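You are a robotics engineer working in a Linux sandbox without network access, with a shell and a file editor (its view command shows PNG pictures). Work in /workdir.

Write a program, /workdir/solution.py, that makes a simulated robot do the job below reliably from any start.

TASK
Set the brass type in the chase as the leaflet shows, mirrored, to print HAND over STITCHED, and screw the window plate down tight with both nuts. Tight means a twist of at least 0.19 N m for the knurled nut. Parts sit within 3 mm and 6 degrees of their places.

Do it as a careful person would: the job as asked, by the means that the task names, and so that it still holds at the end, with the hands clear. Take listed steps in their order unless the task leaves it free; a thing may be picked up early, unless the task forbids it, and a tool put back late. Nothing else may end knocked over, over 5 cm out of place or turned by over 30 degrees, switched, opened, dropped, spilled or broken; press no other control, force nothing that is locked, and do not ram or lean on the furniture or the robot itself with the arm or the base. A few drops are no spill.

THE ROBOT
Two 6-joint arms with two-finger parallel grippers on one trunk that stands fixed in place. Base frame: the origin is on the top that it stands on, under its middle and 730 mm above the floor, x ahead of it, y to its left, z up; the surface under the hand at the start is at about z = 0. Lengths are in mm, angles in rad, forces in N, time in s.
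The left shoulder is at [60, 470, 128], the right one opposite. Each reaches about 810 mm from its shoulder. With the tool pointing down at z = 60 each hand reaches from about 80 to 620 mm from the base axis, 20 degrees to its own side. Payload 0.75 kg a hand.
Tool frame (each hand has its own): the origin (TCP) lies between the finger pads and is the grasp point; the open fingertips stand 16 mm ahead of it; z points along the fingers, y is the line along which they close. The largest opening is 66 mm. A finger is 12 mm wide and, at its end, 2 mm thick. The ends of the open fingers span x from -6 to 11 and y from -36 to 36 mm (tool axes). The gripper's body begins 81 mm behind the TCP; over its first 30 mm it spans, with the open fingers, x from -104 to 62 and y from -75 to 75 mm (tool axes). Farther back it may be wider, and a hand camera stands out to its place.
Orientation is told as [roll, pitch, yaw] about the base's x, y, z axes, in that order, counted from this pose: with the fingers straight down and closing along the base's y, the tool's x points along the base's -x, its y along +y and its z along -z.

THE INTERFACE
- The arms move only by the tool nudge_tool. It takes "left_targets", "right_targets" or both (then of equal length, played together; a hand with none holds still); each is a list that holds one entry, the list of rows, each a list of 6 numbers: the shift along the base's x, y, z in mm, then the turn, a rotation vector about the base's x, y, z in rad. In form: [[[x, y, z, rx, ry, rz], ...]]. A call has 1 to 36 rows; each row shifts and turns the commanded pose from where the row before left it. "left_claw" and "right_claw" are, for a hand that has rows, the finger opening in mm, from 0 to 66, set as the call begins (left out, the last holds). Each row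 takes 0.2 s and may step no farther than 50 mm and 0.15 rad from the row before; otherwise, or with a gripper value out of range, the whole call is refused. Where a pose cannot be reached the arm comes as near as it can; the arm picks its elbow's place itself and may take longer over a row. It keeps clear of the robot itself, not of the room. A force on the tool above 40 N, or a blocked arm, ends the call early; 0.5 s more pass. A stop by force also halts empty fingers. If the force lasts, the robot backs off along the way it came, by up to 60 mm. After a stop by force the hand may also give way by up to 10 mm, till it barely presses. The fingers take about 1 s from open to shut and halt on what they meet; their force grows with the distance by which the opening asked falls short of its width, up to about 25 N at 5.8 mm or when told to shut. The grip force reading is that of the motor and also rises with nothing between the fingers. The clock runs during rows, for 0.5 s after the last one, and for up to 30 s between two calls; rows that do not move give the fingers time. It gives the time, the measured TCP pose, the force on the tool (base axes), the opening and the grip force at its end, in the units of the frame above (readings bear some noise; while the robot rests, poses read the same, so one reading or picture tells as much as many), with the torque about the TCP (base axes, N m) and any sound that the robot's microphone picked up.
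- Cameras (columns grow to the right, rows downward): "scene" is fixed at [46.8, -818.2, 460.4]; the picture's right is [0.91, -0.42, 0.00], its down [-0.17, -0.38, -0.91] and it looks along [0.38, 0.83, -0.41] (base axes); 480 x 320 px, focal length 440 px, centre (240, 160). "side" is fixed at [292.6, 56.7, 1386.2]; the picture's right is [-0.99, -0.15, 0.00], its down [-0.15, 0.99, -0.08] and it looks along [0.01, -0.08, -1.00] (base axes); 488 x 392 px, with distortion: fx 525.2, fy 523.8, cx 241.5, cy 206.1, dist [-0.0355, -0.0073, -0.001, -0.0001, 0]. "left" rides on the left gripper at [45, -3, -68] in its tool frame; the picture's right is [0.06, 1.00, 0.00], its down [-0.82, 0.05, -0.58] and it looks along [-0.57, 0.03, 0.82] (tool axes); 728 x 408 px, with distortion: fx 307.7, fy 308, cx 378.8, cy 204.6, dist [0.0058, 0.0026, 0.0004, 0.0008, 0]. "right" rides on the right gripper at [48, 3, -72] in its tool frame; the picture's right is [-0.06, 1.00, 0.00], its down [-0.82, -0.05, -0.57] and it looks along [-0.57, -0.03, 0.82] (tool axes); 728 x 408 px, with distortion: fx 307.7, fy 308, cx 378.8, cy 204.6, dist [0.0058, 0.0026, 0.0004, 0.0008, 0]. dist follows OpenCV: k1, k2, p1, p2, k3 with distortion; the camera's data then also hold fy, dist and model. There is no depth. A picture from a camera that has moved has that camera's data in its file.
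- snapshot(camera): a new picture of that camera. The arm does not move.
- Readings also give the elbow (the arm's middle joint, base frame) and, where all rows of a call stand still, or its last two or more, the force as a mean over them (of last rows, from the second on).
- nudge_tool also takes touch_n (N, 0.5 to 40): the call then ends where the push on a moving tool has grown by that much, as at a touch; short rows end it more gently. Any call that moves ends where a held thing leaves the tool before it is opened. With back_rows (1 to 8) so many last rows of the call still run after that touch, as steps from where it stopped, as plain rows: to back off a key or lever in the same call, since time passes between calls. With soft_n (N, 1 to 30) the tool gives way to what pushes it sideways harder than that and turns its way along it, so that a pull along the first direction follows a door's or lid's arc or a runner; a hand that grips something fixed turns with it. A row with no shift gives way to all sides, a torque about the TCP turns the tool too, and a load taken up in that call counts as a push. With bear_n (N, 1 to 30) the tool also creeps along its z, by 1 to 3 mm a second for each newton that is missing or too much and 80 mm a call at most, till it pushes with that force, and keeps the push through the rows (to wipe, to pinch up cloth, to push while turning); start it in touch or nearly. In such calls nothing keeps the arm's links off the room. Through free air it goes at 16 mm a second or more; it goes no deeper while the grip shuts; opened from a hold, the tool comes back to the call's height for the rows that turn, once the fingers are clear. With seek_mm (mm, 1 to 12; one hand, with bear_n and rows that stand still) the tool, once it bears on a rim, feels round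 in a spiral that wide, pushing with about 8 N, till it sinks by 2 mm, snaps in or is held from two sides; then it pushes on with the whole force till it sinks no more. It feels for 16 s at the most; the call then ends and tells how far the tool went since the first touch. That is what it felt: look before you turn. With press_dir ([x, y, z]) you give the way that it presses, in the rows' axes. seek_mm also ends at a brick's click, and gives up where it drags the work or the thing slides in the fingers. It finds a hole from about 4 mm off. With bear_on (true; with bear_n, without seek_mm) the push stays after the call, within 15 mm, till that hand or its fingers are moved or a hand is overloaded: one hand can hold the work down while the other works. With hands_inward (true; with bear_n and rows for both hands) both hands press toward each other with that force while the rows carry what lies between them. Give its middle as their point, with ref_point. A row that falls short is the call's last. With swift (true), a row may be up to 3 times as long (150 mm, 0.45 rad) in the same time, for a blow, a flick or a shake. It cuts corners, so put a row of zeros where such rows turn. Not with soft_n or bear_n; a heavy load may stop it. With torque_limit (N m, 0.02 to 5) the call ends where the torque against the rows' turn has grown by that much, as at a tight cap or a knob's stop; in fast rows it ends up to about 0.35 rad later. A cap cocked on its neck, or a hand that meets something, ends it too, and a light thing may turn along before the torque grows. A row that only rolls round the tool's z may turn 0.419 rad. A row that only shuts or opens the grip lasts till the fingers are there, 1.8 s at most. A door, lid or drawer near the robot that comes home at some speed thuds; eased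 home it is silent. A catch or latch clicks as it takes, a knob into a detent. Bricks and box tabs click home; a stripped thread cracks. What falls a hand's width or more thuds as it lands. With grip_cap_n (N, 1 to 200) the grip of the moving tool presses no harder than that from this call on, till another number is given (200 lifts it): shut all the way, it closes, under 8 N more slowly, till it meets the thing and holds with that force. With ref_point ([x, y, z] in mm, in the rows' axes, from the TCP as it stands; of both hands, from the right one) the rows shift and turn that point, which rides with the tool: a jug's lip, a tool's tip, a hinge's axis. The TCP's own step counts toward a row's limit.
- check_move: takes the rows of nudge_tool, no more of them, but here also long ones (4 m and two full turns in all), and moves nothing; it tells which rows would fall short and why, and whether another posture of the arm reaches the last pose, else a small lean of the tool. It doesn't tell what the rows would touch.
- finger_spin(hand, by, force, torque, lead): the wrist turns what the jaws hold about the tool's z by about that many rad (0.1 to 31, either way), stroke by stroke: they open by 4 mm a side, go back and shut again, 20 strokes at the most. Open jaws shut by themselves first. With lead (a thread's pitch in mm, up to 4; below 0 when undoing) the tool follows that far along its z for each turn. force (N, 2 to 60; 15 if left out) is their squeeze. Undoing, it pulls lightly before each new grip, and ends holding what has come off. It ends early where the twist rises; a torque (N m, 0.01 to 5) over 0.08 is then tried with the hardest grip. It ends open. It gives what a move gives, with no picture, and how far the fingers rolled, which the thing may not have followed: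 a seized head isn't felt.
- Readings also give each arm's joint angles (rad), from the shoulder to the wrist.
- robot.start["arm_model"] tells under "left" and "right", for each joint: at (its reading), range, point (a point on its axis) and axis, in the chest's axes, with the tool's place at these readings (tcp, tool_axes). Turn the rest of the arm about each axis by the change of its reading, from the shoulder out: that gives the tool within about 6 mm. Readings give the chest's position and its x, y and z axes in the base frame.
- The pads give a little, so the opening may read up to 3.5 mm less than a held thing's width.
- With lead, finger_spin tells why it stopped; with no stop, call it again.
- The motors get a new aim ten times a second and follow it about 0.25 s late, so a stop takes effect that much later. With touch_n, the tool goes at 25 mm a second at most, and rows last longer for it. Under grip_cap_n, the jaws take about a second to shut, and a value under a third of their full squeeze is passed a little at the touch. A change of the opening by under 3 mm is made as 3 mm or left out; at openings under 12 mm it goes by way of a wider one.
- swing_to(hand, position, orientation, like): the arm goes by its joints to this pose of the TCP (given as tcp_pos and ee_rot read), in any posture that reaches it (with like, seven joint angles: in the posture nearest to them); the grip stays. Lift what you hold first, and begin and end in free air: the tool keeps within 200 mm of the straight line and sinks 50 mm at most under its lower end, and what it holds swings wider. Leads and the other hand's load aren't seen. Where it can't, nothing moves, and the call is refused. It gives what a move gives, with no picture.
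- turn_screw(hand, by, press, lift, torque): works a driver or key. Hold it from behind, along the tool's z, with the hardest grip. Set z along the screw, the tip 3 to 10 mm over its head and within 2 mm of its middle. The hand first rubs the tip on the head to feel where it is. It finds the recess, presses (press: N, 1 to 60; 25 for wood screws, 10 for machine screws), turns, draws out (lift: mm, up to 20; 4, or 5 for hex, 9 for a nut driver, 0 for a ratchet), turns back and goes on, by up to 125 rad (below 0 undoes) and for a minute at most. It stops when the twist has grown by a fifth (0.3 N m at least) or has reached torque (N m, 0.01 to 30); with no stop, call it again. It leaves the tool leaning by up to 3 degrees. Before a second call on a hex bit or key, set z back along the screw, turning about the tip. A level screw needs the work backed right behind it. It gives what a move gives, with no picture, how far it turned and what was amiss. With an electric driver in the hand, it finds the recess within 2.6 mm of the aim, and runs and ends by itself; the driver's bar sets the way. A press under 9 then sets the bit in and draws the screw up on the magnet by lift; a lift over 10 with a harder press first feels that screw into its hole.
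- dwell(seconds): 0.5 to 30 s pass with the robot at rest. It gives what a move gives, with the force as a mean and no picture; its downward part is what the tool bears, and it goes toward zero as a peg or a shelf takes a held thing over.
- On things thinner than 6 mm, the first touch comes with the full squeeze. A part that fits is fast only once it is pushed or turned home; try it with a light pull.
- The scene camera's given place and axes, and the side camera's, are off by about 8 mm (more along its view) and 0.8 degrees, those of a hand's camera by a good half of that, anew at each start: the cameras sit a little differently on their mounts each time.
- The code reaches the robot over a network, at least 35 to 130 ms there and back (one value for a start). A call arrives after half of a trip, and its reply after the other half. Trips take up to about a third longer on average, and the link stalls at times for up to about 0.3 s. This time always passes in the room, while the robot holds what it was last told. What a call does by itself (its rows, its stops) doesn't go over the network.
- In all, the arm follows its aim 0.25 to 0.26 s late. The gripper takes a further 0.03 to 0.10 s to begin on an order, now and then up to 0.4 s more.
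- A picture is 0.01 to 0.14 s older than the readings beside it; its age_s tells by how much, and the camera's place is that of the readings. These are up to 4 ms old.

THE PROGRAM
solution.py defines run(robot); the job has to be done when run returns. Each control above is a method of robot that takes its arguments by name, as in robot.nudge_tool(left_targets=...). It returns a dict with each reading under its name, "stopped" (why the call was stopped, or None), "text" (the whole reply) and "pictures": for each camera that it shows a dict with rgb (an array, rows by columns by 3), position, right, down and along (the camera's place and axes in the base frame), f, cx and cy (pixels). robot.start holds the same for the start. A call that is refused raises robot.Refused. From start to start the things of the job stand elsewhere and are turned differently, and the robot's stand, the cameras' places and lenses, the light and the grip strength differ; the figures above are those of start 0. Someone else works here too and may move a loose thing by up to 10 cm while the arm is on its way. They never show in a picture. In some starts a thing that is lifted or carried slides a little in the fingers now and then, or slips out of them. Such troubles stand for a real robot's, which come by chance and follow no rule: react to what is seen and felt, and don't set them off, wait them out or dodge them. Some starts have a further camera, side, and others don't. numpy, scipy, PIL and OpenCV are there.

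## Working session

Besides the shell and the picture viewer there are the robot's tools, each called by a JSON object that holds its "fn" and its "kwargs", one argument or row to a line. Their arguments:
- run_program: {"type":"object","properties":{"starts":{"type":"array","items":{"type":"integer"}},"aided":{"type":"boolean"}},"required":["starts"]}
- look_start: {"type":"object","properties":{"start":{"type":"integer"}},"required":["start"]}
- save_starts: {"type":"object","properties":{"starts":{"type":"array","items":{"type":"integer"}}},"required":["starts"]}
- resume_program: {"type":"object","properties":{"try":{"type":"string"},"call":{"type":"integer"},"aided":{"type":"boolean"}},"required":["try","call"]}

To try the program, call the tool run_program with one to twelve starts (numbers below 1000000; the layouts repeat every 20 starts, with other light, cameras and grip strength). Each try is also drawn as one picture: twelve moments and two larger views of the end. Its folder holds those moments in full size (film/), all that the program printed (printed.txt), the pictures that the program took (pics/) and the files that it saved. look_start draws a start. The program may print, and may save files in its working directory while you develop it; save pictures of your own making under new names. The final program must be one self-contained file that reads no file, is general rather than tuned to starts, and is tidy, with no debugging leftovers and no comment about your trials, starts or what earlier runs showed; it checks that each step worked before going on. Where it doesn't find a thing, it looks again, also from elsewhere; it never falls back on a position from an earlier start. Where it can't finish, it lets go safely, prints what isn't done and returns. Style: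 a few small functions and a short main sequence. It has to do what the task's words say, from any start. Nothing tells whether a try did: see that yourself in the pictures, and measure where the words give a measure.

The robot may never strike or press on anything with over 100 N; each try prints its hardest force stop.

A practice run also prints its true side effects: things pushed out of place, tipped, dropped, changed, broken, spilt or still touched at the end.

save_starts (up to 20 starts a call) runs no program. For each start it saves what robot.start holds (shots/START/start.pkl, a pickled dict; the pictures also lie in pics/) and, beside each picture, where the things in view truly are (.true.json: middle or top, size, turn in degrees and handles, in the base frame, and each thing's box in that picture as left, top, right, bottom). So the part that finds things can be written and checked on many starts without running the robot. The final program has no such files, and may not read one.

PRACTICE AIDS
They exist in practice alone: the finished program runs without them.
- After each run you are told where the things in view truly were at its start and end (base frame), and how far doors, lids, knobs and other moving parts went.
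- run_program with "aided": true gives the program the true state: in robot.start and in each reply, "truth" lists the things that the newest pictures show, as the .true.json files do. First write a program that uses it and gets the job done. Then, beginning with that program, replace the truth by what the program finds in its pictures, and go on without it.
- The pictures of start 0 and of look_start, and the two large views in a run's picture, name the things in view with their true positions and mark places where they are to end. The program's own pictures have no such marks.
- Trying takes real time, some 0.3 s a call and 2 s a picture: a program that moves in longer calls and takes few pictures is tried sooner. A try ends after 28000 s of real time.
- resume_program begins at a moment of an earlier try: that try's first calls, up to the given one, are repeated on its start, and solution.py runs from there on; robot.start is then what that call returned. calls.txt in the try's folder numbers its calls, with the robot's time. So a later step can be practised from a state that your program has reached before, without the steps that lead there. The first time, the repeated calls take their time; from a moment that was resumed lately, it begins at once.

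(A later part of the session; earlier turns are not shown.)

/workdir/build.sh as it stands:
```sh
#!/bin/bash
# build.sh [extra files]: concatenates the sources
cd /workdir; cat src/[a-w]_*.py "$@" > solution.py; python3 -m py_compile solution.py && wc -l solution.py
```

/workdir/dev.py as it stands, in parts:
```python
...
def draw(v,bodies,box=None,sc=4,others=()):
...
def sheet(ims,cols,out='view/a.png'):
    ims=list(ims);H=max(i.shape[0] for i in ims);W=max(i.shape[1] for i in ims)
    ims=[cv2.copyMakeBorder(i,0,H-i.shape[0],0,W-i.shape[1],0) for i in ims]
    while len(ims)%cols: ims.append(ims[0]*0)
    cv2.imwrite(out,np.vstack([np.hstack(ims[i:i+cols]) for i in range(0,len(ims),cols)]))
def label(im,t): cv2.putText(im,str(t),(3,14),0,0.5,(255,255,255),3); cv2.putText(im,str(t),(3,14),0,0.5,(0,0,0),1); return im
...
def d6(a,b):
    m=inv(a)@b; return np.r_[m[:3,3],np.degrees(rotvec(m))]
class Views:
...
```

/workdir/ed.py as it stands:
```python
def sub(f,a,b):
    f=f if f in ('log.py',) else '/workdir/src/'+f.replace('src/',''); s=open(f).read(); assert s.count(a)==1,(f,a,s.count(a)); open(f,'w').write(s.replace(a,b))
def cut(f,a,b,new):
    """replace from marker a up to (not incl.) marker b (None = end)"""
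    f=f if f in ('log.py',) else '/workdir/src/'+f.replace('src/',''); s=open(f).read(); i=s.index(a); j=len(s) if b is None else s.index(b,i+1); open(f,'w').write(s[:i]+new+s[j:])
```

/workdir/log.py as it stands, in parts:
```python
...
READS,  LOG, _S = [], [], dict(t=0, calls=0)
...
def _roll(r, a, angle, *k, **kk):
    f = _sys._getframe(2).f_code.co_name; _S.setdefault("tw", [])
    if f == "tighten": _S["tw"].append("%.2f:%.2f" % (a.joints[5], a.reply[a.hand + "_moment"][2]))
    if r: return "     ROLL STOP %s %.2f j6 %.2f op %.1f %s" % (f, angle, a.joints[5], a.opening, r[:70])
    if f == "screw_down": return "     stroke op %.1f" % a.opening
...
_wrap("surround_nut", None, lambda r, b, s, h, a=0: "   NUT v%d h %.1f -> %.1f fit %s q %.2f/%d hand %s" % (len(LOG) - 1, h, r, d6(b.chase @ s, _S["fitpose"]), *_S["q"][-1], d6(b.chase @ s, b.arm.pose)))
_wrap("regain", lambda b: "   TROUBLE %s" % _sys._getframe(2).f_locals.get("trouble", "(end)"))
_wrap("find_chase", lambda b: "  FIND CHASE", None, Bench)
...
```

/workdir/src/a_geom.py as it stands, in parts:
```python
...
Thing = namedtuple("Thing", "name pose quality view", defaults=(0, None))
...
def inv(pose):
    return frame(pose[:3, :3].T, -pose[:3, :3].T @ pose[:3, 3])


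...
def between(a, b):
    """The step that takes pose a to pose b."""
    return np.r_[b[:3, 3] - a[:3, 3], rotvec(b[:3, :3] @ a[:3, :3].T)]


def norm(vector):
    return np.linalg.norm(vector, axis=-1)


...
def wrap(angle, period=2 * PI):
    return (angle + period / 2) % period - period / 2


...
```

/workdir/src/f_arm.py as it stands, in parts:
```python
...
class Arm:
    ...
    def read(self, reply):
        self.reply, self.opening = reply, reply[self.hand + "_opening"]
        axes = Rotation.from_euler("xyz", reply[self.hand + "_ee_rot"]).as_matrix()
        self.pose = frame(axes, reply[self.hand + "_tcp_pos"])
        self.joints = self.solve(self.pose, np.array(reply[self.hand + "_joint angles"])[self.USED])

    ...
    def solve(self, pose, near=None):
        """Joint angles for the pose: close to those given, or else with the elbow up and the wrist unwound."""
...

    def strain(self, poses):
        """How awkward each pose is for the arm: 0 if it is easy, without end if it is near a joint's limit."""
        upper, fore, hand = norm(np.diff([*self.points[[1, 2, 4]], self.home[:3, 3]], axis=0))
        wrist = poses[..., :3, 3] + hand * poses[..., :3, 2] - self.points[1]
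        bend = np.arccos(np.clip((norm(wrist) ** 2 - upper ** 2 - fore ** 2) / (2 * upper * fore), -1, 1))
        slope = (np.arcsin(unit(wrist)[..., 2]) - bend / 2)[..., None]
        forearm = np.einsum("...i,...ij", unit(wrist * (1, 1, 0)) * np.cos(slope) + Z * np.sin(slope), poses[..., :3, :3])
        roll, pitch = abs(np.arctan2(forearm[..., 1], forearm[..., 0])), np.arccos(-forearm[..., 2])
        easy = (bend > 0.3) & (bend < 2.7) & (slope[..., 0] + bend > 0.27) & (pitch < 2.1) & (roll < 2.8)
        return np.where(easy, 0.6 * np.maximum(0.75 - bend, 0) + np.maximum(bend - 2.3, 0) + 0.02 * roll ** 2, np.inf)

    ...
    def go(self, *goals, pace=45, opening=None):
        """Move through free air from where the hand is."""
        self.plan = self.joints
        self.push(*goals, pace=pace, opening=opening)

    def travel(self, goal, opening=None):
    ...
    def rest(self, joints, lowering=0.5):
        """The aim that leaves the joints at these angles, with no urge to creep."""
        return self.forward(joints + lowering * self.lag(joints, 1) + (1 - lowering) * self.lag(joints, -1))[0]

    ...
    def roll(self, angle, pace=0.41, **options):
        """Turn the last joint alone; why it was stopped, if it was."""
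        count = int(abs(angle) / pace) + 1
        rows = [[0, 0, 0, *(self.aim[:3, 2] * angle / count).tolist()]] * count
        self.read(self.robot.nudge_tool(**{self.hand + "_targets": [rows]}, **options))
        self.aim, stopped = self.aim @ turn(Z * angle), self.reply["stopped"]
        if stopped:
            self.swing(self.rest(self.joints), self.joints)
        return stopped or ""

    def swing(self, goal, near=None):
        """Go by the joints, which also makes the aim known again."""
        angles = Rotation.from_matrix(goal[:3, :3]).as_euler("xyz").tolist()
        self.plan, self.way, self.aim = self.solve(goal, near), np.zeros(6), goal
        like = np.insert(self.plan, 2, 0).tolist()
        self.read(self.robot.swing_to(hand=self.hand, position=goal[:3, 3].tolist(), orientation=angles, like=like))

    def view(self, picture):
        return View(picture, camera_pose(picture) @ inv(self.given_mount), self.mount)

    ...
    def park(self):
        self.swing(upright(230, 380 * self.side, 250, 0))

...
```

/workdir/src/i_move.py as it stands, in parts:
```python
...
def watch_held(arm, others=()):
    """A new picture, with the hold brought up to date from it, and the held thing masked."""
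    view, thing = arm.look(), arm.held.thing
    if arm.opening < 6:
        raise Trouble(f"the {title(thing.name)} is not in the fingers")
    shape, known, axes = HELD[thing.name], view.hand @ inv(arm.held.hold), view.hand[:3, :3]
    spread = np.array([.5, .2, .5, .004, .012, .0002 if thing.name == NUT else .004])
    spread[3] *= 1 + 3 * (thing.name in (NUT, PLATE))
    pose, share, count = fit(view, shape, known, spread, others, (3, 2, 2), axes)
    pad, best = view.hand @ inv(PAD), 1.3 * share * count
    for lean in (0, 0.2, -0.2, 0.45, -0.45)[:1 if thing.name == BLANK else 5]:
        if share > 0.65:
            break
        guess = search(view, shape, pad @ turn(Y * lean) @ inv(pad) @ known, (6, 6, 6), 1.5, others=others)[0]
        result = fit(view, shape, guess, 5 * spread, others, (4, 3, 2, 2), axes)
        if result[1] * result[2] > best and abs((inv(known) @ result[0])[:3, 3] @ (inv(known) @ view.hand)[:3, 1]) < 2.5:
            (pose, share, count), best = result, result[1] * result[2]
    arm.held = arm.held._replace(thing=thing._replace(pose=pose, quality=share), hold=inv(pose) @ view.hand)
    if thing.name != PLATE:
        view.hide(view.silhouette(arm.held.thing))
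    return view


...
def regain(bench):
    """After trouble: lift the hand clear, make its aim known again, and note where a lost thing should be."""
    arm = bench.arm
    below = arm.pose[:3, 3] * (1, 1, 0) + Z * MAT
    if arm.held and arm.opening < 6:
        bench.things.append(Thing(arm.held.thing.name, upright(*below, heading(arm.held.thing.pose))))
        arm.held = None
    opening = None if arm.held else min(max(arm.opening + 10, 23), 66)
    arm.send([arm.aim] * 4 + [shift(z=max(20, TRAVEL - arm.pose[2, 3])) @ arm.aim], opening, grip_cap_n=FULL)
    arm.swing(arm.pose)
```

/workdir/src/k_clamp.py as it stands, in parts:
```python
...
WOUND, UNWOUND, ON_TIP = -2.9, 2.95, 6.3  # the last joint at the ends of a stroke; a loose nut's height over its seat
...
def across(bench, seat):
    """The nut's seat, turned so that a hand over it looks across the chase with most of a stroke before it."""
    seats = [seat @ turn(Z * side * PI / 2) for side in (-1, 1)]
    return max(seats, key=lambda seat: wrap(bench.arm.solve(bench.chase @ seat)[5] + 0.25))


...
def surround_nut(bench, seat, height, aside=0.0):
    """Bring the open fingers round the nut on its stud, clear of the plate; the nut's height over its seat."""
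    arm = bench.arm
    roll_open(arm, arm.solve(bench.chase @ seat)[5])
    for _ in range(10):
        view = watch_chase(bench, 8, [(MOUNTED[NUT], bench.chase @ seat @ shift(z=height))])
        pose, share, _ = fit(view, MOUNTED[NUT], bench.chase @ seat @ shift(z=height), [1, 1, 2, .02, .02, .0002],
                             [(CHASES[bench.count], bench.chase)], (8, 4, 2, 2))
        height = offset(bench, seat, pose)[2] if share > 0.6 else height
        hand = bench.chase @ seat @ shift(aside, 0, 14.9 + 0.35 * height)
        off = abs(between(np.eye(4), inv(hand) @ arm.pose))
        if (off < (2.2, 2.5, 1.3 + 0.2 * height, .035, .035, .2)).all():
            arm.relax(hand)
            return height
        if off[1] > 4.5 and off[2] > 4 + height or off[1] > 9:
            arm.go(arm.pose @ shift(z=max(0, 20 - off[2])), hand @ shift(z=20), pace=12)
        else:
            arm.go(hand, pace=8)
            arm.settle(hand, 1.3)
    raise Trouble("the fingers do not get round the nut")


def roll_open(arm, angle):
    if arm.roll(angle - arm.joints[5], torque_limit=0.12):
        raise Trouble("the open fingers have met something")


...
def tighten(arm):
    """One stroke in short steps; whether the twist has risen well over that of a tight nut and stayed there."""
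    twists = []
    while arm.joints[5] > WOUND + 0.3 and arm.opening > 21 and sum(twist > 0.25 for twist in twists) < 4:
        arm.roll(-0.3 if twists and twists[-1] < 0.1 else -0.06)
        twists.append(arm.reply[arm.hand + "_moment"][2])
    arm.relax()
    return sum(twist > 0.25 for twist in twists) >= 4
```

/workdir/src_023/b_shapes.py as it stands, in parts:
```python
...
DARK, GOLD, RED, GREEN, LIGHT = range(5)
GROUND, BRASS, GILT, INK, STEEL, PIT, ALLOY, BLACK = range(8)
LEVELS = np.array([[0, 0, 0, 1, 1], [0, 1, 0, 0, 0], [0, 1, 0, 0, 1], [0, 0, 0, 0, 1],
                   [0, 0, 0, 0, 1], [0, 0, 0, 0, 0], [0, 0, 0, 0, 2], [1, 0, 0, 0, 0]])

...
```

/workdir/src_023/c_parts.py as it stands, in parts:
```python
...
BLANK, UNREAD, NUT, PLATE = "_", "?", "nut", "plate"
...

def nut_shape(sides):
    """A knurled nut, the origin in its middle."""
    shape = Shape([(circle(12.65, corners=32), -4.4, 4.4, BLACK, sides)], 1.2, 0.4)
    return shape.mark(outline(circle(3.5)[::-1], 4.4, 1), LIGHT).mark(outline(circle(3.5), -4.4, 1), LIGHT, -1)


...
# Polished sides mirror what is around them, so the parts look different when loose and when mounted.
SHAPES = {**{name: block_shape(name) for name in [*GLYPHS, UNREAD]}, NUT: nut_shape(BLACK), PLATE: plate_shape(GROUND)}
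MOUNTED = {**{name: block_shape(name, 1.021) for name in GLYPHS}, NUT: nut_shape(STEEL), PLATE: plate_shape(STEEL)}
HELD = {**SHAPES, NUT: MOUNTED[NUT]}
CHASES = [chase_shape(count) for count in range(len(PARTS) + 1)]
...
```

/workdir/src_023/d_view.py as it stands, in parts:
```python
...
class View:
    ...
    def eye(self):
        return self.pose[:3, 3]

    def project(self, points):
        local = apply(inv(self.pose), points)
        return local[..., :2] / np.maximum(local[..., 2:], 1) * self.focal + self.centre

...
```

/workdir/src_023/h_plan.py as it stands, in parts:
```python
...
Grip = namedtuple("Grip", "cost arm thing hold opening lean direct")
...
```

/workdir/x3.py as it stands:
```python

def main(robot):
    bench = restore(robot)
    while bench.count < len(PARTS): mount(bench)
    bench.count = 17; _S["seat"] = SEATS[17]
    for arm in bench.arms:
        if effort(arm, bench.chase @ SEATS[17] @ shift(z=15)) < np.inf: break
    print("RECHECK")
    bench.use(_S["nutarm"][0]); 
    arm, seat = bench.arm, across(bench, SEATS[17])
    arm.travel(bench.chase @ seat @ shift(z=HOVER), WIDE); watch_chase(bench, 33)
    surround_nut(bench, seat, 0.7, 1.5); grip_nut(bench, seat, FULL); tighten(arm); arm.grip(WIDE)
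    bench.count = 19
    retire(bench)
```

View /workdir/view/a.png

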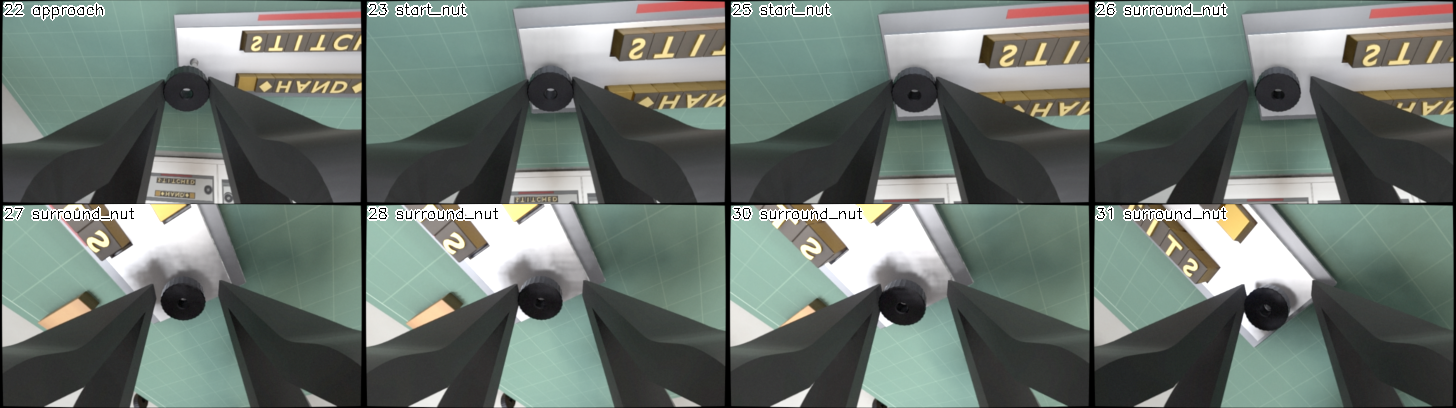

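```bash
cd /workdir && cat > /tmp/e.py <<'EOF'
from ed import *
sub('f_arm.py','''    def strain(self, poses):''','''    def winding(self, pose=None):
        """The last joint's angle, now or at a pose, counted anticlockwise about the hand's z."""
        return (self.joints if pose is None else self.solve(pose))[5] * np.sign(self.axes[5] @ self.home[:3, 2])

    def strain(self, poses):''')
sub('f_arm.py','''        """Move through free air from where the hand is."""
''','''        """Move through free air from where the hand is."""
        if norm(between(self.aim, self.pose)[3:]) > 0.35:
            self.swing(self.rest(self.joints), self.joints)
''')
sub('f_arm.py','''        if stopped:
            self.swing(''','''        if stopped:
            self.aim = self.pose
            self.swing(''')
cut('f_arm.py','    def swing(','    def view(','''    def swing(self, goal, near=None):
        """Go by the joints, which also makes the aim known again."""
        angles, joints = Rotation.from_matrix(goal[:3, :3]).as_euler("xyz").tolist(), self.solve(goal, near)
        like = np.insert(joints, 2, 0).tolist()
        self.read(self.robot.swing_to(hand=self.hand, position=goal[:3, 3].tolist(), orientation=angles, like=like))
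        self.plan, self.way, self.aim = joints, np.zeros(6), goal

''')
sub('k_clamp.py','wrap(bench.arm.solve(bench.chase @ seat)[5] + 0.25)','wrap(bench.arm.winding(bench.chase @ seat) + 0.25)')
sub('k_clamp.py','roll_open(arm, arm.solve(bench.chase @ seat)[5])','roll_open(arm, arm.winding(bench.chase @ seat))')
sub('k_clamp.py','angle - arm.joints[5], torque','angle - arm.winding(), torque')
sub('k_clamp.py','while arm.joints[5] > WOUND','while arm.winding() > WOUND')
sub('i_move.py','''    arm.swing(arm.pose)''','''    arm.swing(arm.rest(arm.joints), arm.joints)
    if arm.joints[4] < 0.1:  # the wrist has flipped over
        arm.park()''')
EOF
PYTHONPATH=. python3 /tmp/e.py; python3 - <<'EOF'
import pickle,numpy as np
np.set_printoptions(precision=2,suppress=True,linewidth=200)
s=pickle.load(open('/workdir/shots/3/start.pkl','rb'))
for h in ('left','right'):
    m=s['arm_model'][h]; print(h,np.array(m['range']).T); print(np.array(m['axis']))
import glob
for f in ['runs/011_start3/reads.pkl','runs/011_start0/reads.pkl']:
    try:
        R=pickle.load(open('/workdir/'+f,'rb')); J=np.array([r[2] for r in R]); print(J.min(0),J.max(0))
    except Exception as e: print(e)
EOF
grep -n "joints\[5\]\|\[5\]" src/*.py; tail -n +610 runs/024*/calls.txt | head -30
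```

```text
left [[-3.05 -1.82  0.    0.03 -3.05 -1.83 -3.05]
 [ 3.05  1.22  0.    3.11  3.05  2.2   3.05]]
[[ 0.    0.   -1.  ]
 [ 0.8   0.59  0.  ]
 [ 0.    0.    0.  ]
 [ 0.8   0.59  0.  ]
 [-0.58  0.79 -0.19]
 [ 0.8   0.59 -0.  ]
 [ 0.01 -0.01  1.  ]]
right [[-3.05 -1.82  0.    0.03 -3.05 -1.83 -3.05]
 [ 3.05  1.22  0.    3.11  3.05  2.2   3.05]]
[[ 0.    0.    1.  ]
 [-0.76  0.65  0.  ]
 [ 0.    0.    0.  ]
 [-0.76  0.65  0.  ]
 [ 0.63  0.73  0.25]
 [-0.76  0.65  0.  ]
 [-0.01 -0.   -1.  ]]
[Errno 2] No such file or directory: '/workdir/runs/011_start3/reads.pkl'
[Errno 2] No such file or directory: '/workdir/runs/011_start0/reads.pkl'
src/f_arm.py:50:            near[5] = wrap(heading(pose) - heading(reached)) * np.sign(jacobian[5, 5])
src/f_arm.py:63:        return (self.joints if pose is None else self.solve(pose))[5] * np.sign(self.axes[5] @ self.home[:3, 2])
610 712.8 s nudge_tool
611 712.9 s snapshot
612 717.4 s nudge_tool
613 717.5 s snapshot
614 720.3 s nudge_tool
615 721.3 s nudge_tool
616 721.5 s snapshot
617 722.8 s nudge_tool
618 722.9 s snapshot
619 724.4 s nudge_tool
620 726.1 s nudge_tool
621 726.3 s snapshot
622 729.0 s nudge_tool
623 729.1 s snapshot
624 731.7 s nudge_tool
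625 732.9 s nudge_tool
626 734.0 s nudge_tool
627 734.1 s snapshot
628 735.1 s nudge_tool
629 735.3 s snapshot
630 736.6 s nudge_tool
631 737.6 s nudge_tool
632 737.8 s snapshot
633 738.7 s nudge_tool
634 740.0 s nudge_tool
635 740.8 s nudge_tool
636 741.0 s snapshot
637 742.0 s nudge_tool
638 743.6 s nudge_tool
639 745.5 s nudge_tool
```

```bash
cd /workdir && cat >> x3.py <<'EOF'
_reg = regain
def regain(b):
    _S["tr"] = _S.get("tr", 0) + 1
    _reg(b)
    if _S["tr"] > 3: raise RuntimeError("enough")
EOF
sed -i 's/_sys._getframe(2).f_locals.get("trouble", "(end)"))/(_sys._getframe(2).f_locals.get("trouble") or _sys._getframe(3).f_locals.get("trouble")))/; s/_S\["tw"\].append("%.2f:%.2f" % (a.joints\[5\]/_S["tw"].append("%.2f:%.2f" % (a.winding()/' log.py; ./build.sh log.py res.py x3.py
```

```text
1709 solution.py
```

{"fn": "resume_program", "kwargs": {
  "try": "011_start3",
  "call": 519,
  "aided": true
}}

```text
start 3: the program ran to its end; ended at 1226 s after 516 calls; force stops 0; side effects: none; picture: runs/025_start3/film.png
truly, at the start (base frame, mm): type chase middle [302.0, -2.0, 29.0], turned -90.0 degrees; letter a block middle [299.0, 296.0, 27.0], turned 116.0 degrees; letter c block middle [242.0, 278.0, 27.0], turned -12.0 degrees; letter d block middle [426.0, 1.0, 27.0], turned -55.0 degrees; letter d block middle [387.0, 212.0, 27.0], turned -133.0 degrees; letter e block middle [366.0, 253.0, 27.0], turned -3.0 degrees; letter h block middle [386.0, 319.0, 27.0], turned -171.0 degrees; letter h block middle [428.0, 80.0, 27.0], turned -45.0 degrees; letter i block middle [433.0, 123.0, 27.0], turned -24.0 degrees; letter n block middle [412.0, -208.0, 27.0], turned -90.0 degrees; letter s block middle [244.0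, -184.0, 27.0], turned -154.0 degrees; letter t block middle [284.0, -278.0, 27.0], turned 159.0 degrees; letter t block middle [432.0, -313.0, 27.0], turned 18.0 degrees; blank spacing block middle [376.0, -15.0, 25.0], turned 118.0 degrees; blank spacing block middle [425.0, -124.0, 25.0], turned 63.0 degrees; lozenge block middle [383.0, -305.0, 27.0], turned -128.0 degrees
truly, at the end (base frame, mm): type chase middle [300.0, -6.0, 29.0], turned -92.0 degrees; letter a block middle [317.0, -14.0, 37.0], turned -92.0 degrees; letter c block middle [282.0, 2.0, 37.0], turned -92.0 degrees; letter d block middle [318.0, 15.0, 37.0], turned -92.0 degrees; letter d block middle [283.0, 47.0, 37.0], turned -92.0 degrees; letter e block middle [283.0, 31.0, 37.0], turned -92.0 degrees; letter h block middle [282.0, 16.0, 37.0], turned 88.0 degrees; letter h block middle [317.0, -29.0, 37.0], turned -92.0 degrees; letter i block middle [281.0, -28.0, 37.0], turned -92.0 degrees; letter n block middle [318.0, 1.0, 37.0], turned -92.0 degrees; letter s block middle [280.0, -58.0, 37.0], turned 88.0 degrees; letter t block middle [280.0, -43.0, 37.0], turned -92.0 degrees; letter t block middle [281.0, -13.0, 37.0], turned -92.0 degrees; blank spacing block middle [316.0, -59.0, 35.0], turned -92.0 degrees; lozenge block middle [319.0, 30.0, 37.0], turned 88.0 degrees; lozenge block middle [316.0, -44.0, 37.0], turned -92.0 degrees
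2 hand [-1.4 -0.7 19.  -0.2  0.  -0.8]
     stroke op 24.5
    v86 None q 0.00 0.83/381 C [293.9  -6.6  38.9 -92.2] F [-1  1 -1]
    v87 None q 0.00 0.81/364 C [294.2  -6.   39.3 -92.2] F [ 2 -4  0]
   NUT v87 h 4.4 -> 4.4 fit [-0.4  0.1  4.4 -0.1  0.4  0. ] q 0.89/117 hand [-0.8 -0.1 17.1 -0.   0.1 -0.3]
     stroke op 24.3
    v88 None q 0.00 0.83/379 C [294.8  -6.3  38.9 -91.9] F [ 1 -2  0]
   NUT v88 h 3.5 -> 3.5 fit [-0.4  0.1  3.5  0.   0.4  0. ] q 0.87/116 hand [-0.9 -1.  17.5 -0.3 -0.  -0.7]
     stroke op 24.5
    v89 None q 0.00 0.81/366 C [293.7  -5.9  38.7 -92.1] F [-1  0  0]
    v90 None q 0.00 0.83/370 C [294.1  -6.   39.  -92.2] F [ 3 -4 -1]
   NUT v90 h 2.6 -> 2.7 fit [-0.4  0.1  2.7 -0.1  0.4  0. ] q 0.88/119 hand [-1.   0.  16.9 -0.1 -0.  -0. ]
     stroke op 24.5
    v91 None q 0.00 0.83/386 C [294.2  -6.   38.9 -92. ] F [ 0  1 -1]
    v92 None q 0.00 0.79/329 C [294.2  -6.   39.2 -92.2] F [-3  4 -1]
   NUT v92 h 1.8 -> 1.9 fit [-0.4  0.1  1.9  0.   0.6  0. ] q 0.87/118 hand [ 2.6 -0.8 14.3  0.1  0.1  0.1]
     TIGHTEN False op 24.0 0.85:0.06 0.55:0.03 0.25:0.02 -0.04:0.06 -0.34:0.07 -0.65:0.05 -0.95:0.03 -1.24:0.04 -1.55:0.09 -1.84:0.09 -2.14:0.06 -2.45:0.02 -2.75:0.04
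    v93 None q 0.00 0.79/322 C [294.8  -6.   40.3 -92.3] F [-1  2 -1]
    v94 None q 0.00 0.80/344 C [295.1  -5.7  40.3 -92.3] F [ 3 -5 -1]
   NUT v94 h 1.9 -> 1.6 fit [-0.4 -0.3  1.6  0.4  0.8  0.1] q 0.86/117 hand [ 1.7  1.2 15.3 -0.3  0.1 -0.1]
     TIGHTEN False op 23.6 0.85:0.07 0.55:0.02 0.25:0.00 -0.05:0.05 -0.35:0.04 -0.65:0.04 -0.95:0.03 -1.25:0.09 -1.55:0.07 -1.85:0.06 -2.15:0.00 -2.46:0.04 -2.76:0.02
    v95 None q 0.00 0.81/369 C [295.2  -6.3  39.4 -92.1] F [-2  2  0]
    v96 None q 0.00 0.77/309 C [294.6  -5.8  39.2 -92.3] F [ 3 -5  0]
   NUT v96 h 1.6 -> 0.6 fit [-0.4  0.1  0.6  0.2  0.5  0. ] q 0.88/120 hand [ 0.7  0.  15.5 -0.2  0.   0.2]
     TIGHTEN True op 23.8 0.84:0.03 0.55:0.06 0.26:0.07 -0.05:0.05 -0.35:0.05 -0.65:0.07 -0.95:0.10 -1.00:0.15 -1.06:0.14 -1.12:0.26 -1.18:0.26 -1.24:0.27 -1.28:0.39
RECHECK
    v97 None q 0.00 0.71/521 C [301.8  -0.8  32.7 -95. ] F [-3 -4 -1]
    v98 None q 0.00 0.69/523 C [302.1  -0.8  32.8 -95.2] F [-1 -2  1]
    v99 None q 0.00 0.59/204 C [302.1  -3.4  32.7 -95.6] F [0 0 3]
   NUT v99 h 0.7 -> 0.3 fit [-0.7  0.4  0.3  0.1  0.4  0. ] q 0.79/105 hand [ 2.4 -1.3 14.6  0.1  0.2 -0. ]
     TIGHTEN True op 24.5 2.01:0.11 1.96:0.32 1.91:0.48 1.85:0.43 1.79:0.41
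   TROUBLE None
END t=1225 calls 382 views 100 real 1328 cpu 38
```

```bash
cd /workdir; cut -c1-250 runs/025*/printed.txt | sed -n 10,135p
```

```text
    v10 [ 0.7  0.8  0.  -0.1 -0.3 -0.1] q 0.72 0.89/368 C [297.4  -3.6  34.9 -91.8] F [ 2 -1 14]
    v11 None q 0.00 0.75/379 C [293.3  -5.5  35.7 -92.4] F [ 0  0 -3]
   IN PLACE True [ 1.   0.7  0.7 -0.3  0.7 -0.1] q 0.69/191
== nut 17  t=676 view 12 real 111 cpu 6
  sight v12 nut [149 207  15  61] 1.00 -> nut [159 206  21   1] 1.01
  sight v13 nut [159 206  21   1] 1.01 -> nut [157 206  21  -1] 0.99
  pick left cost 3.17 direct 0 lean None op 40 hold [   0.5    0.1   14.1  -15.7    0.  -179.3]
   held v17 op 23.6 off [-3.1  0.2 -0.8 -1.2  0.1  0. ]
  ASIDE v18 nut [380 -20  20 120] 1.00
  sight v19 nut [380 -20  20 120] 1.00 -> nut [381 -18  20   6] 0.99
  sight v20 nut [381 -18  20   6] 0.99 -> nut [381 -18  19   2] 1.00
  pick right cost 0.14 direct 1 lean None op 40 hold [ 1.5  0.  12.8  0.  -0.  -0. ]
   held v23 op 24.8 off [-0.8  0.1  0.8 -0.2 -0.6 -0.3]
    v24 [  3.2  -4.4  54.5 -15.5 -18.3 -88.3] q 0.57 0.70/426 C [304.6   1.3  32.5 -93.6] F [4 6 0]
    v25 [ -2.1   0.2  13.  -19.6 -16.9 -88.7] q 0.72 0.78/251 C [302.   -0.4  33.3 -93.5] F [ 2  3 -2]
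    v26 [ -1.4  -0.2  14.9  -0.1  -0.3 -91.1] q 0.77 0.90/263 C [299.1  -2.1  30.7 -92.5] F [ 1  4 -2]
    v27 [  1.3  -1.3  11.    0.2   0.  -90. ] q 0.78 0.84/248 C [299.2  -2.2  31.2 -92.5] F [0 5 0]
    v28 [  0.5  -1.6  10.6   0.1  -0.2 -89.6] q 0.77 0.85/249 C [299.1  -2.2  31.2 -92.5] F [-1  4  0]
    v29 [  0.4  -1.6  10.6  -0.5   0.1 -89.7] q 0.78 0.87/254 C [299.7  -2.3  31.8 -92.8] F [-1  4 -1]
    v30 [ -0.6  -1.3  10.8   0.2   0.7 -89.6] q 0.77 0.86/253 C [299.2  -2.3  31.2 -92.5] F [-6 -3 10]
    v31 [ -1.1  -0.5  10.1   0.3   1.  -89.2] q 0.79 0.89/262 C [299.1  -2.4  30.8 -92.5] F [-5 -4 11]
    v32 [ -1.1  -0.1   9.5  -0.3   0.9 -89.2] q 0.84 0.91/269 C [299.4  -2.1  31.3 -92.6] F [-1  5  2]
    v33 [ -0.9  -0.1   9.5  -0.7   1.3 -89. ] q 0.83 0.91/267 C [299.   -2.4  31.3 -92.6] F [-2  6  2]
    v34 [ -0.1  -1.    9.7  -1.    1.2 -89.5] q 0.81 0.90/267 C [299.2  -2.2  31.1 -92.6] F [ 0 -1 -2]
    v35 [ -0.7  -0.2   9.1  -0.3   0.5 -89.4] q 0.82 0.88/257 C [299.3  -2.2  31.2 -92.6] F [-4 -6  7]
  ASIDE v37 nut [ 300 -160   20   63] 1.00
  sight v38 nut [ 300 -160   20   63] 1.00 -> nut [ 301 -159   20   -1] 1.01
  pick right cost 0.13 direct 1 lean None op 40 hold [ 1.5  0.  12.9  0.   0.   0. ]
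   held v41 op 24.0 off [ 1.8 -0.  -0.3  0.3 -0.6  0.6]
    v42 [  5.4  -4.9  38.    1.5  -0.9 -89.5] q 0.52 0.73/361 C [305.2   0.3  33.3 -93.8] F [2 0 2]
    v43 [ -0.3   0.3  11.2   0.8   0.3 -90.2] q 0.81 0.57/216 C [305.    0.1  33.3 -93.9] F [1 0 1]
    v44 [  0.5  -0.5   5.5   1.2   0.6 -90.3] q 0.69 0.57/196 C [304.9  -0.6  33.3 -94.1] F [1 2 7]
    v45 None q 0.00 0.61/232 C [305.   -0.7  33.4 -94.1] F [1 3 1]
    v46 None q 0.00 0.64/218 C [304.5  -0.6  32.9 -93.9] F [-3 -5  0]
   NUT v46 h 6.3 -> 6.3 fit [-0.5  0.5  6.3 -0.1  1.5  0. ] q 0.83/102 hand [-0.2 -0.2 17.  -0.   0.1 -0. ]
     stroke op 24.5
    v47 None q 0.00 0.63/213 C [304.4  -0.4  33.2 -93.9] F [ 0  1 -1]
   NUT v47 h 5.4 -> 5.5 fit [-0.6  0.4  5.5 -0.2  0.3  0. ] q 0.81/104 hand [-0.4 -1.1 17.3 -0.2 -0.  -0.3]
     stroke op 24.5
    v48 None q 0.00 0.64/223 C [304.2  -0.8  33.3 -93.9] F [-1 -2 -1]
   NUT v48 h 4.6 -> 4.7 fit [-0.5  0.4  4.7  0.4  1.2  0. ] q 0.83/104 hand [-0.7 -0.4 17.2  0.1  0.1 -0.3]
     stroke op 24.5
    v49 None q 0.00 0.65/224 C [304.4  -0.6  33.3 -94. ] F [0 0 0]
   NUT v49 h 3.8 -> 3.9 fit [-0.6  0.4  3.9  0.1  1.2  0. ] q 0.77/97 hand [-0.2 -0.1 17.1 -0.1 -0.1 -0.5]
     stroke op 24.5
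    v50 None q 0.00 0.64/222 C [304.4  -0.5  33.2 -93.9] F [-1  0  0]
   NUT v50 h 3.0 -> 3.0 fit [-0.6  0.4  3.   0.   0.7  0. ] q 0.77/98 hand [-0.1 -0.3 17.3 -0.2  0.2 -0. ]
     stroke op 24.5
    v51 None q 0.00 0.64/224 C [304.2  -0.2  33.3 -93.7] F [-1  1  0]
    v52 None q 0.00 0.62/211 C [304.8  -0.4  33.5 -94.2] F [ 4  5 -1]
   NUT v52 h 2.1 -> 2.0 fit [-0.6  0.5  2.  -0.2  0.5  0. ] q 0.83/108 hand [ 1.7 -0.4 15.  -0.4  0.2  0.3]
     TIGHTEN False op 24.0 2.04:0.04 1.75:0.08 1.44:0.02 1.14:0.06 0.84:0.05 0.54:0.03 0.25:0.04 -0.06:0.00 -0.36:0.04 -0.66:-0.01 -0.96:0.03 -1.26:0.00 -1.56:0.06 -1.86:0.08 -2.15:0.12 -2.21:0.05 -2.52:0.04 -2.82:0.00
    v53 None q 0.00 0.65/209 C [303.1  -1.6  33.2 -94.8] F [ 0  1 -1]
    v54 None q 0.00 0.62/207 C [303.   -1.5  33.2 -94.8] F [-3 -4  0]
   NUT v54 h 2.0 -> 1.2 fit [-0.6  0.4  1.2  0.   0.3  0. ] q 0.79/103 hand [ 1.1  0.  15.  -0.   0.3 -0.1]
     TIGHTEN False op 23.8 2.03:0.05 1.72:0.07 1.42:-0.01 1.13:0.12 1.06:0.07 0.76:0.01 0.46:0.03 0.17:0.02 -0.14:0.01 -0.43:0.06 -0.74:0.02 -1.04:0.04 -1.33:0.05 -1.63:0.08 -1.93:0.04 -2.23:0.01 -2.54:0.06 -2.83:0.02
    v55 None q 0.00 0.65/219 C [302.   -2.   33.3 -94.9] F [0 1 0]
    v56 None q 0.00 0.64/201 C [302.3  -2.2  33.5 -95.1] F [ 3  5 -2]
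    v57 None q 0.00 0.62/204 C [302.4  -2.4  33.2 -95.2] F [-2 -4  0]
   NUT v57 h 1.2 -> 0.5 fit [-0.8  0.5  0.5 -0.2  0.3  0. ] q 0.85/110 hand [ 1.2  0.6 14.7  0.2  0.2 -0.1]
     TIGHTEN True op 24.0 2.02:0.05 1.72:0.02 1.43:0.20 1.37:0.24 1.31:0.31 1.26:0.34 1.19:0.31 1.13:0.22 1.07:0.21 1.00:0.10 0.93:0.08 0.67:0.42
== nut 18  t=959 view 58 real 709 cpu 26
  SEARCH ['nut'] near [302.4  -2.4  33.2] view 58
  sight v63 nut~0.0 [ 128 -246    8  136] 0.94 -> nut~0.0 [ 128 -250    7 -176] 0.99
  pick right cost 1.24 direct 1 lean None op 40 hold [   7.2    0.     9.   -84.9    0.  -158.7]
   held v66 op 24.8 off [ 0.5 -1.   2.8  0.9  4.1 -0.1]
  ASIDE v68 nut [ 240  140   19 -120] 1.00
  sight v69 nut [ 240  140   19 -120] 1.00 -> nut [229 130  22   0] 1.02
  sight v70 nut [229 130  22   0] 1.02 -> nut [231 128  21   0] 0.97
  pick left cost 0.03 direct 1 lean None op 40 hold [ 1.5 -0.  12.8  0.   0.  -0. ]
   held v75 op 24.0 off [ 1.2  0.2  0.9 -0.5  1.1 -0.1]
    v76 [-1.8 17.4 42.5  9.7 -9.  87.4] q 0.53 0.84/327 C [288.7  -7.2  39.  -92.7] F [-3  5 -1]
    v77 [ -0.3  -3.   16.8  18.5 -18.8  87. ] q 0.70 0.67/327 C [292.1  -8.2  42.1 -92.4] F [-1 -1 -3]
    v78 [-0.3 -1.8 10.2  5.2 -0.4 88.2] q 0.69 0.65/265 C [295.7  -9.2  48.  -92. ] F [ 4 -1 12]
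    v79 [-0.6 -1.3 10.3 -0.1  0.9 89.7] q 0.73 0.69/271 C [297.4  -9.6  49.4 -91.8] F [ 4 -1  9]
    v80 [  0.9   0.1   9.3 -15.1  17.6  88.8] q 0.71 0.70/279 C [297.5  -9.4  49.9 -91.8] F [ 5 -5  0]
    v81 [-0.1 -0.5  4.5  0.5  0.8 90. ] q 0.86 0.68/251 C [296.1  -8.8  49.8 -91.9] F [0 2 8]
    v82 None q 0.00 0.66/222 C [295.3  -8.8  45.3 -92. ] F [-3  2 -1]
    v83 None q 0.00 0.82/384 C [294.2  -6.4  39.  -92.2] F [ 3 -5 -1]
    v84 None q 0.00 0.82/369 C [293.9  -6.   38.7 -92.2] F [ 4 -4 -1]
   NUT v84 h 6.3 -> 6.3 fit [-0.3  0.2  6.3  0.   0.4  0. ] q 0.89/118 hand [-0.3 -0.7 18.2 -0.4 -0.2 -0. ]
     stroke op 24.5
    v85 None q 0.00 0.83/379 C [294.6  -6.1  38.9 -91.9] F [-2  2 -1]
   NUT v85 h 5.4 -> 5.3 fit [-0.3  0.1  5.3 -0.2  0.3  0. ] q 0.92/122 hand [-1.4 -0.7 19.  -0.2  0.  -0.8]
     stroke op 24.5
    v86 None q 0.00 0.83/381 C [293.9  -6.6  38.9 -92.2] F [-1  1 -1]
    v87 None q 0.00 0.81/364 C [294.2  -6.   39.3 -92.2] F [ 2 -4  0]
   NUT v87 h 4.4 -> 4.4 fit [-0.4  0.1  4.4 -0.1  0.4  0. ] q 0.89/117 hand [-0.8 -0.1 17.1 -0.   0.1 -0.3]
     stroke op 24.3
    v88 None q 0.00 0.83/379 C [294.8  -6.3  38.9 -91.9] F [ 1 -2  0]
   NUT v88 h 3.5 -> 3.5 fit [-0.4  0.1  3.5  0.   0.4  0. ] q 0.87/116 hand [-0.9 -1.  17.5 -0.3 -0.  -0.7]
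     stroke op 24.5
    v89 None q 0.00 0.81/366 C [293.7  -5.9  38.7 -92.1] F [-1  0  0]
    v90 None q 0.00 0.83/370 C [294.1  -6.   39.  -92.2] F [ 3 -4 -1]
   NUT v90 h 2.6 -> 2.7 fit [-0.4  0.1  2.7 -0.1  0.4  0. ] q 0.88/119 hand [-1.   0.  16.9 -0.1 -0.  -0. ]
     stroke op 24.5
    v91 None q 0.00 0.83/386 C [294.2  -6.   38.9 -92. ] F [ 0  1 -1]
    v92 None q 0.00 0.79/329 C [294.2  -6.   39.2 -92.2] F [-3  4 -1]
   NUT v92 h 1.8 -> 1.9 fit [-0.4  0.1  1.9  0.   0.6  0. ] q 0.87/118 hand [ 2.6 -0.8 14.3  0.1  0.1  0.1]
     TIGHTEN False op 24.0 0.85:0.06 0.55:0.03 0.25:0.02 -0.04:0.06 -0.34:0.07 -0.65:0.05 -0.95:0.03 -1.24:0.04 -1.55:0.09 -1.84:0.09 -2.14:0.06 -2.45:0.02 -2.75:0.04
    v93 None q 0.00 0.79/322 C [294.8  -6.   40.3 -92.3] F [-1  2 -1]
    v94 None q 0.00 0.80/344 C [295.1  -5.7  40.3 -92.3] F [ 3 -5 -1]
   NUT v94 h 1.9 -> 1.6 fit [-0.4 -0.3  1.6  0.4  0.8  0.1] q 0.86/117 hand [ 1.7  1.2 15.3 -0.3  0.1 -0.1]
     TIGHTEN False op 23.6 0.85:0.07 0.55:0.02 0.25:0.00 -0.05:0.05 -0.35:0.04 -0.65:0.04 -0.95:0.03 -1.25:0.09 -1.55:0.07 -1.85:0.06 -2.15:0.00 -2.46:0.04 -2.76:0.02
    v95 None q 0.00 0.81/369 C [295.2  -6.3  39.4 -92.1] F [-2  2  0]
    v96 None q 0.00 0.77/309 C [294.6  -5.8  39.2 -92.3] F [ 3 -5  0]
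   NUT v96 h 1.6 -> 0.6 fit [-0.4  0.1  0.6  0.2  0.5  0. ] q 0.88/120 hand [ 0.7  0.  15.5 -0.2  0.   0.2]
     TIGHTEN True op 23.8 0.84:0.03 0.55:0.06 0.26:0.07 -0.05:0.05 -0.35:0.05 -0.65:0.07 -0.95:0.10 -1.00:0.15 -1.06:0.14 -1.12:0.26 -1.18:0.26 -1.24:0.27 -1.28:0.39
RECHECK
    v97 None q 0.00 0.71/521 C [301.8  -0.8  32.7 -95. ] F [-3 -4 -1]
    v98 None q 0.00 0.69/523 C [302.1  -0.8  32.8 -95.2] F [-1 -2  1]
    v99 None q 0.00 0.59/204 C [302.1  -3.4  32.7 -95.6] F [0 0 3]
   NUT v99 h 0.7 -> 0.3 fit [-0.7  0.4  0.3  0.1  0.4  0. ] q 0.79/105 hand [ 2.4 -1.3 14.6  0.1  0.2 -0. ]
     TIGHTEN True op 24.5 2.01:0.11 1.96:0.32 1.91:0.48 1.85:0.43 1.79:0.41
   TROUBLE None
END t=1225 calls 382 views 100 real 1328 cpu 38
```

View /workdir/runs/025_start3/film.png

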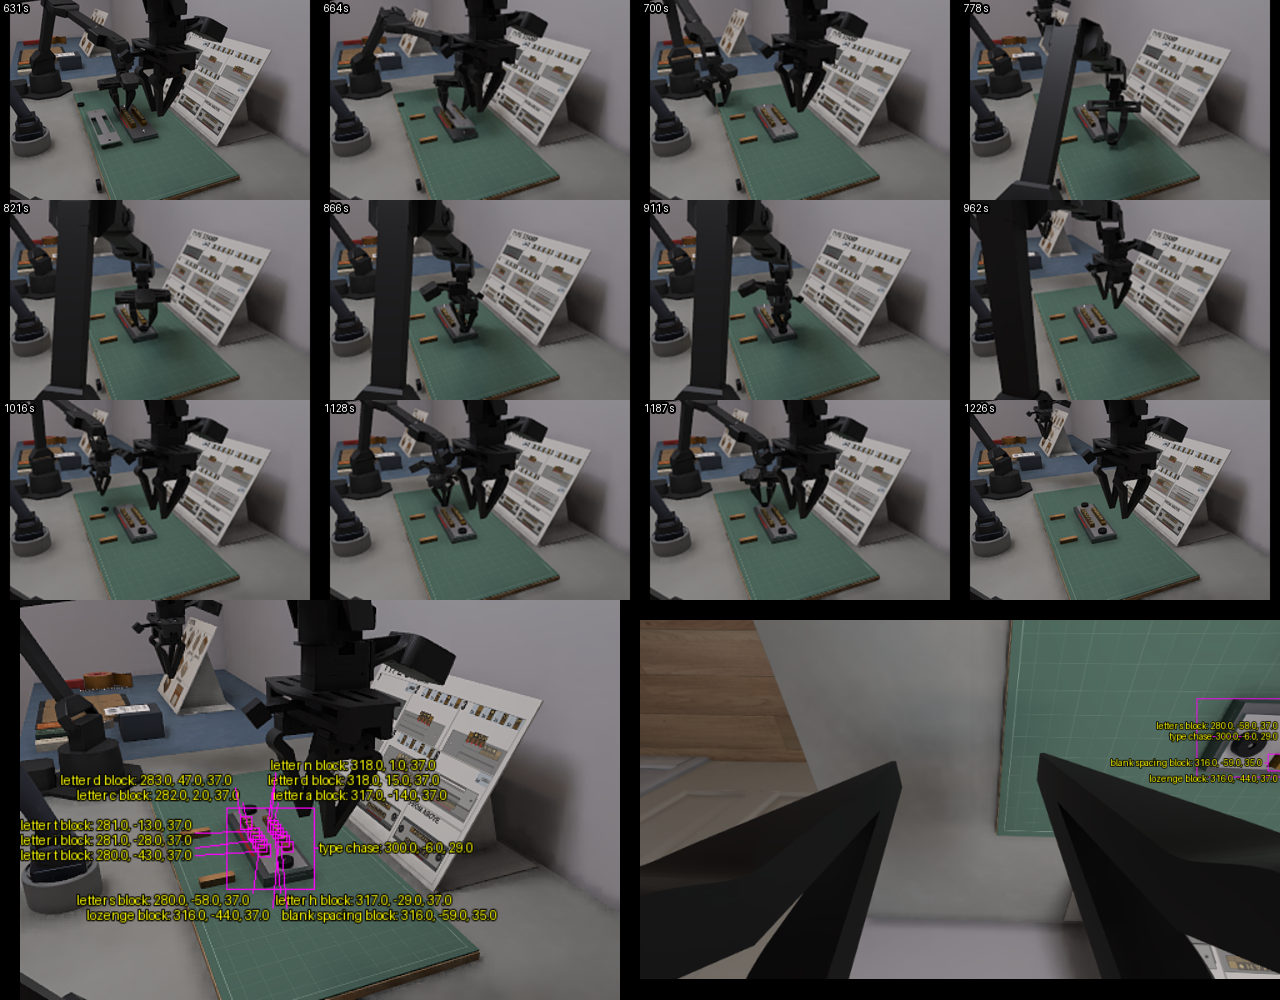

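```bash
cd /workdir && cat > n5.py <<'EOF'
from dev import *
import sys
V=Views(sys.argv[1]); ims=[]
for i in eval(sys.argv[2]):
    v=V[i]; h=V.L[i+1]['held'] or V.L[i]['held']
    p=v.hand@inv(h[1]); c=v.project(v.hand[:3,3]-v.hand[:3,2]*10).astype(int); b=(c[0]-70,c[1]-70,c[0]+70,c[1]+70)
    ims.append(label(draw(v,[(HELD[NUT],p)],b,2),'%d %s'%(i,d6(v.hand,p).round().astype(int)[:5])))
sheet(ims,5)
EOF
python3 n5.py 025 "[17,23,24,25,26,27,30,35,41,42,43,44,66,75,76,77,78,79,80,81]"
```

```text
(no output)
```

View /workdir/view/a.png

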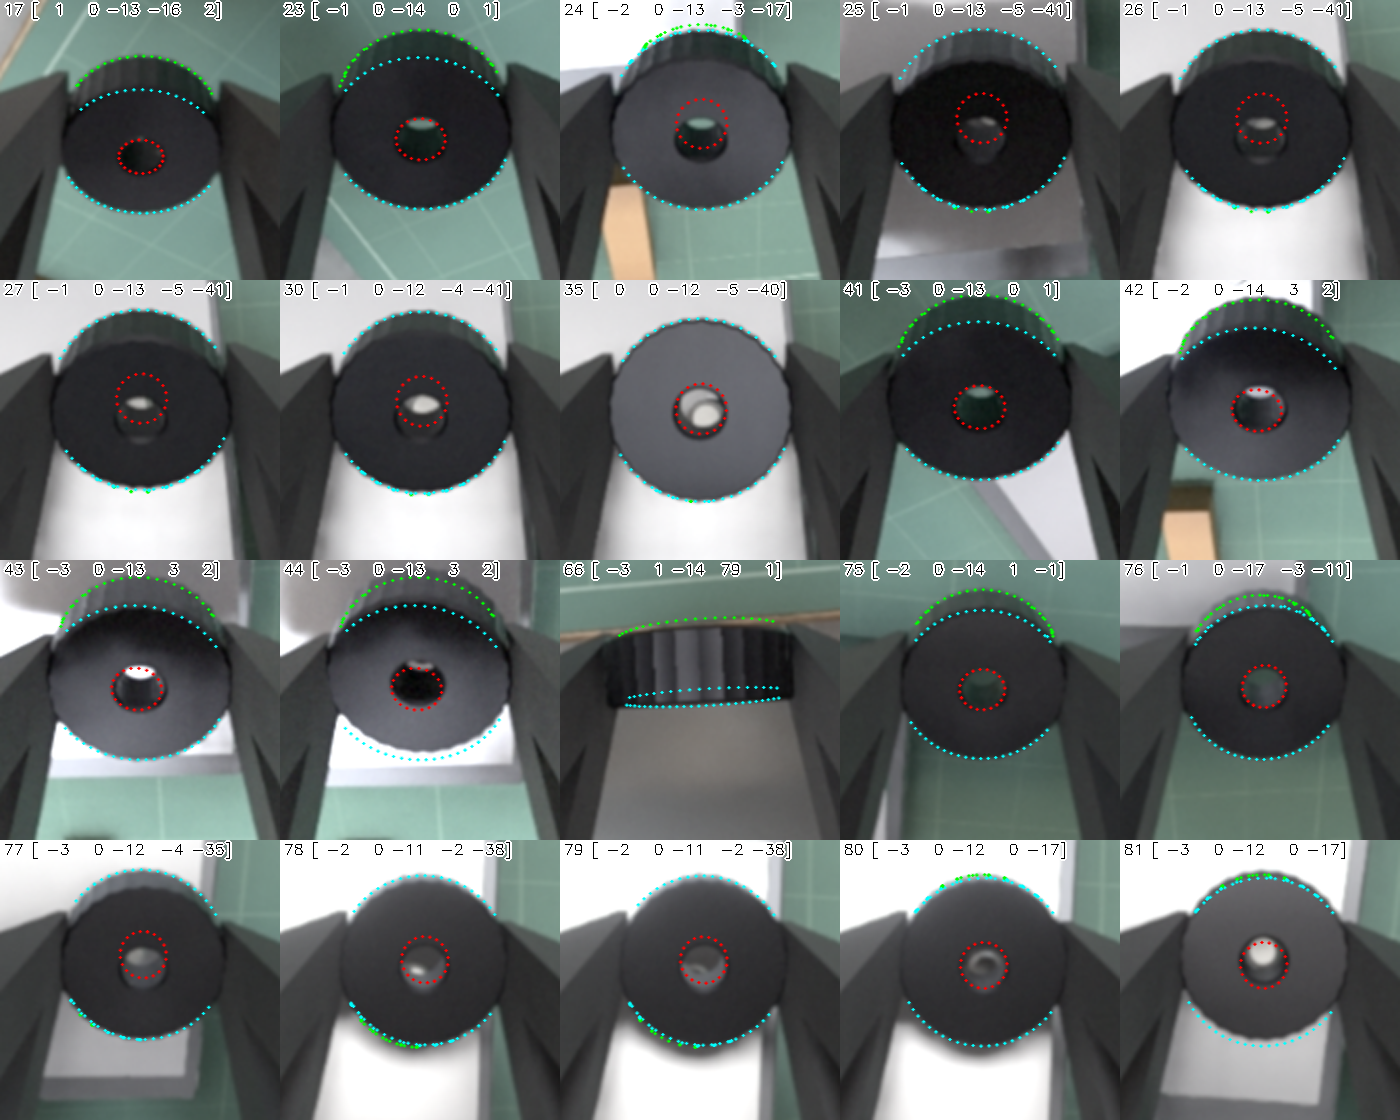

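```bash
cd /workdir && cat > /tmp/e.py <<'EOF'
from ed import *
sub('b_shapes.py','GROUND, BRASS, GILT, INK, STEEL, PIT, ALLOY, BLACK = range(8)','GROUND, BRASS, GILT, INK, STEEL, PIT, ALLOY, BLACK, JET = range(9)')
sub('b_shapes.py','[0, 0, 0, 0, 2], [1, 0, 0, 0, 0]])','[0, 0, 0, 0, 2], [1, 0, 0, 0, 0], [2, 0, 0, 0, 0]])')
sub('c_parts.py','-4.4, 4.4, BLACK, sides)]','-4.4, 4.4, top, sides)]')
sub('c_parts.py','def nut_shape(sides):','def nut_shape(top, sides):')
sub('c_parts.py','NUT: nut_shape(BLACK)','NUT: nut_shape(BLACK, BLACK)')
sub('c_parts.py','NUT: nut_shape(STEEL)','NUT: nut_shape(BLACK, STEEL)')
sub('c_parts.py','HELD = {**SHAPES, NUT: MOUNTED[NUT]}','HELD = {**SHAPES, NUT: nut_shape(JET, BLACK)}')
sub('i_move.py','''    spread = np.array([.5, .2, .5, .004, .012, .0002 if thing.name == NUT else .004])
    spread[3] *= 1 + 3 * (thing.name in (NUT, PLATE))
''','''    turns = {NUT: (.008, .002, .0002), PLATE: (.016, .012, .004)}.get(thing.name, (.004, .012, .004))
    spread = np.array([.5, .2, .5, *turns])
''')
sub('i_move.py','[:1 if thing.name == BLANK else 5]','[:1 if thing.name in (BLANK, NUT) else 5]')
EOF
PYTHONPATH=. python3 /tmp/e.py
cat > n5.py <<'EOF'
from dev import *
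import sys
V=Views(sys.argv[1]); ims=[]
class A: pass
for seq in eval(sys.argv[2]):
    a=A(); h=V.L[seq[0]]['held']; a.held=Grip(0,a,Thing(h[0],np.eye(4)),h[1],0,0,0)
    for i in seq:
        v=V[i]; a.look=lambda: V[i]; a.opening=v.op
        watch_held(a); p=a.held.thing.pose
        c=v.project(v.hand[:3,3]-v.hand[:3,2]*10).astype(int); b=(c[0]-70,c[1]-70,c[0]+70,c[1]+70)
        ims.append(label(draw(v,[(HELD[NUT],p)],b,2),'%d %.2f %s'%(i,a.held.thing.quality,d6(v.hand,p).round(1)[:5])))
sheet(ims,5)
EOF
python3 n5.py 025 "[[17,18],[23,24,25,26,27],[41,42,43,44],[66,67,68],[75,76,77,78]]"
```

```text
(no output)
```

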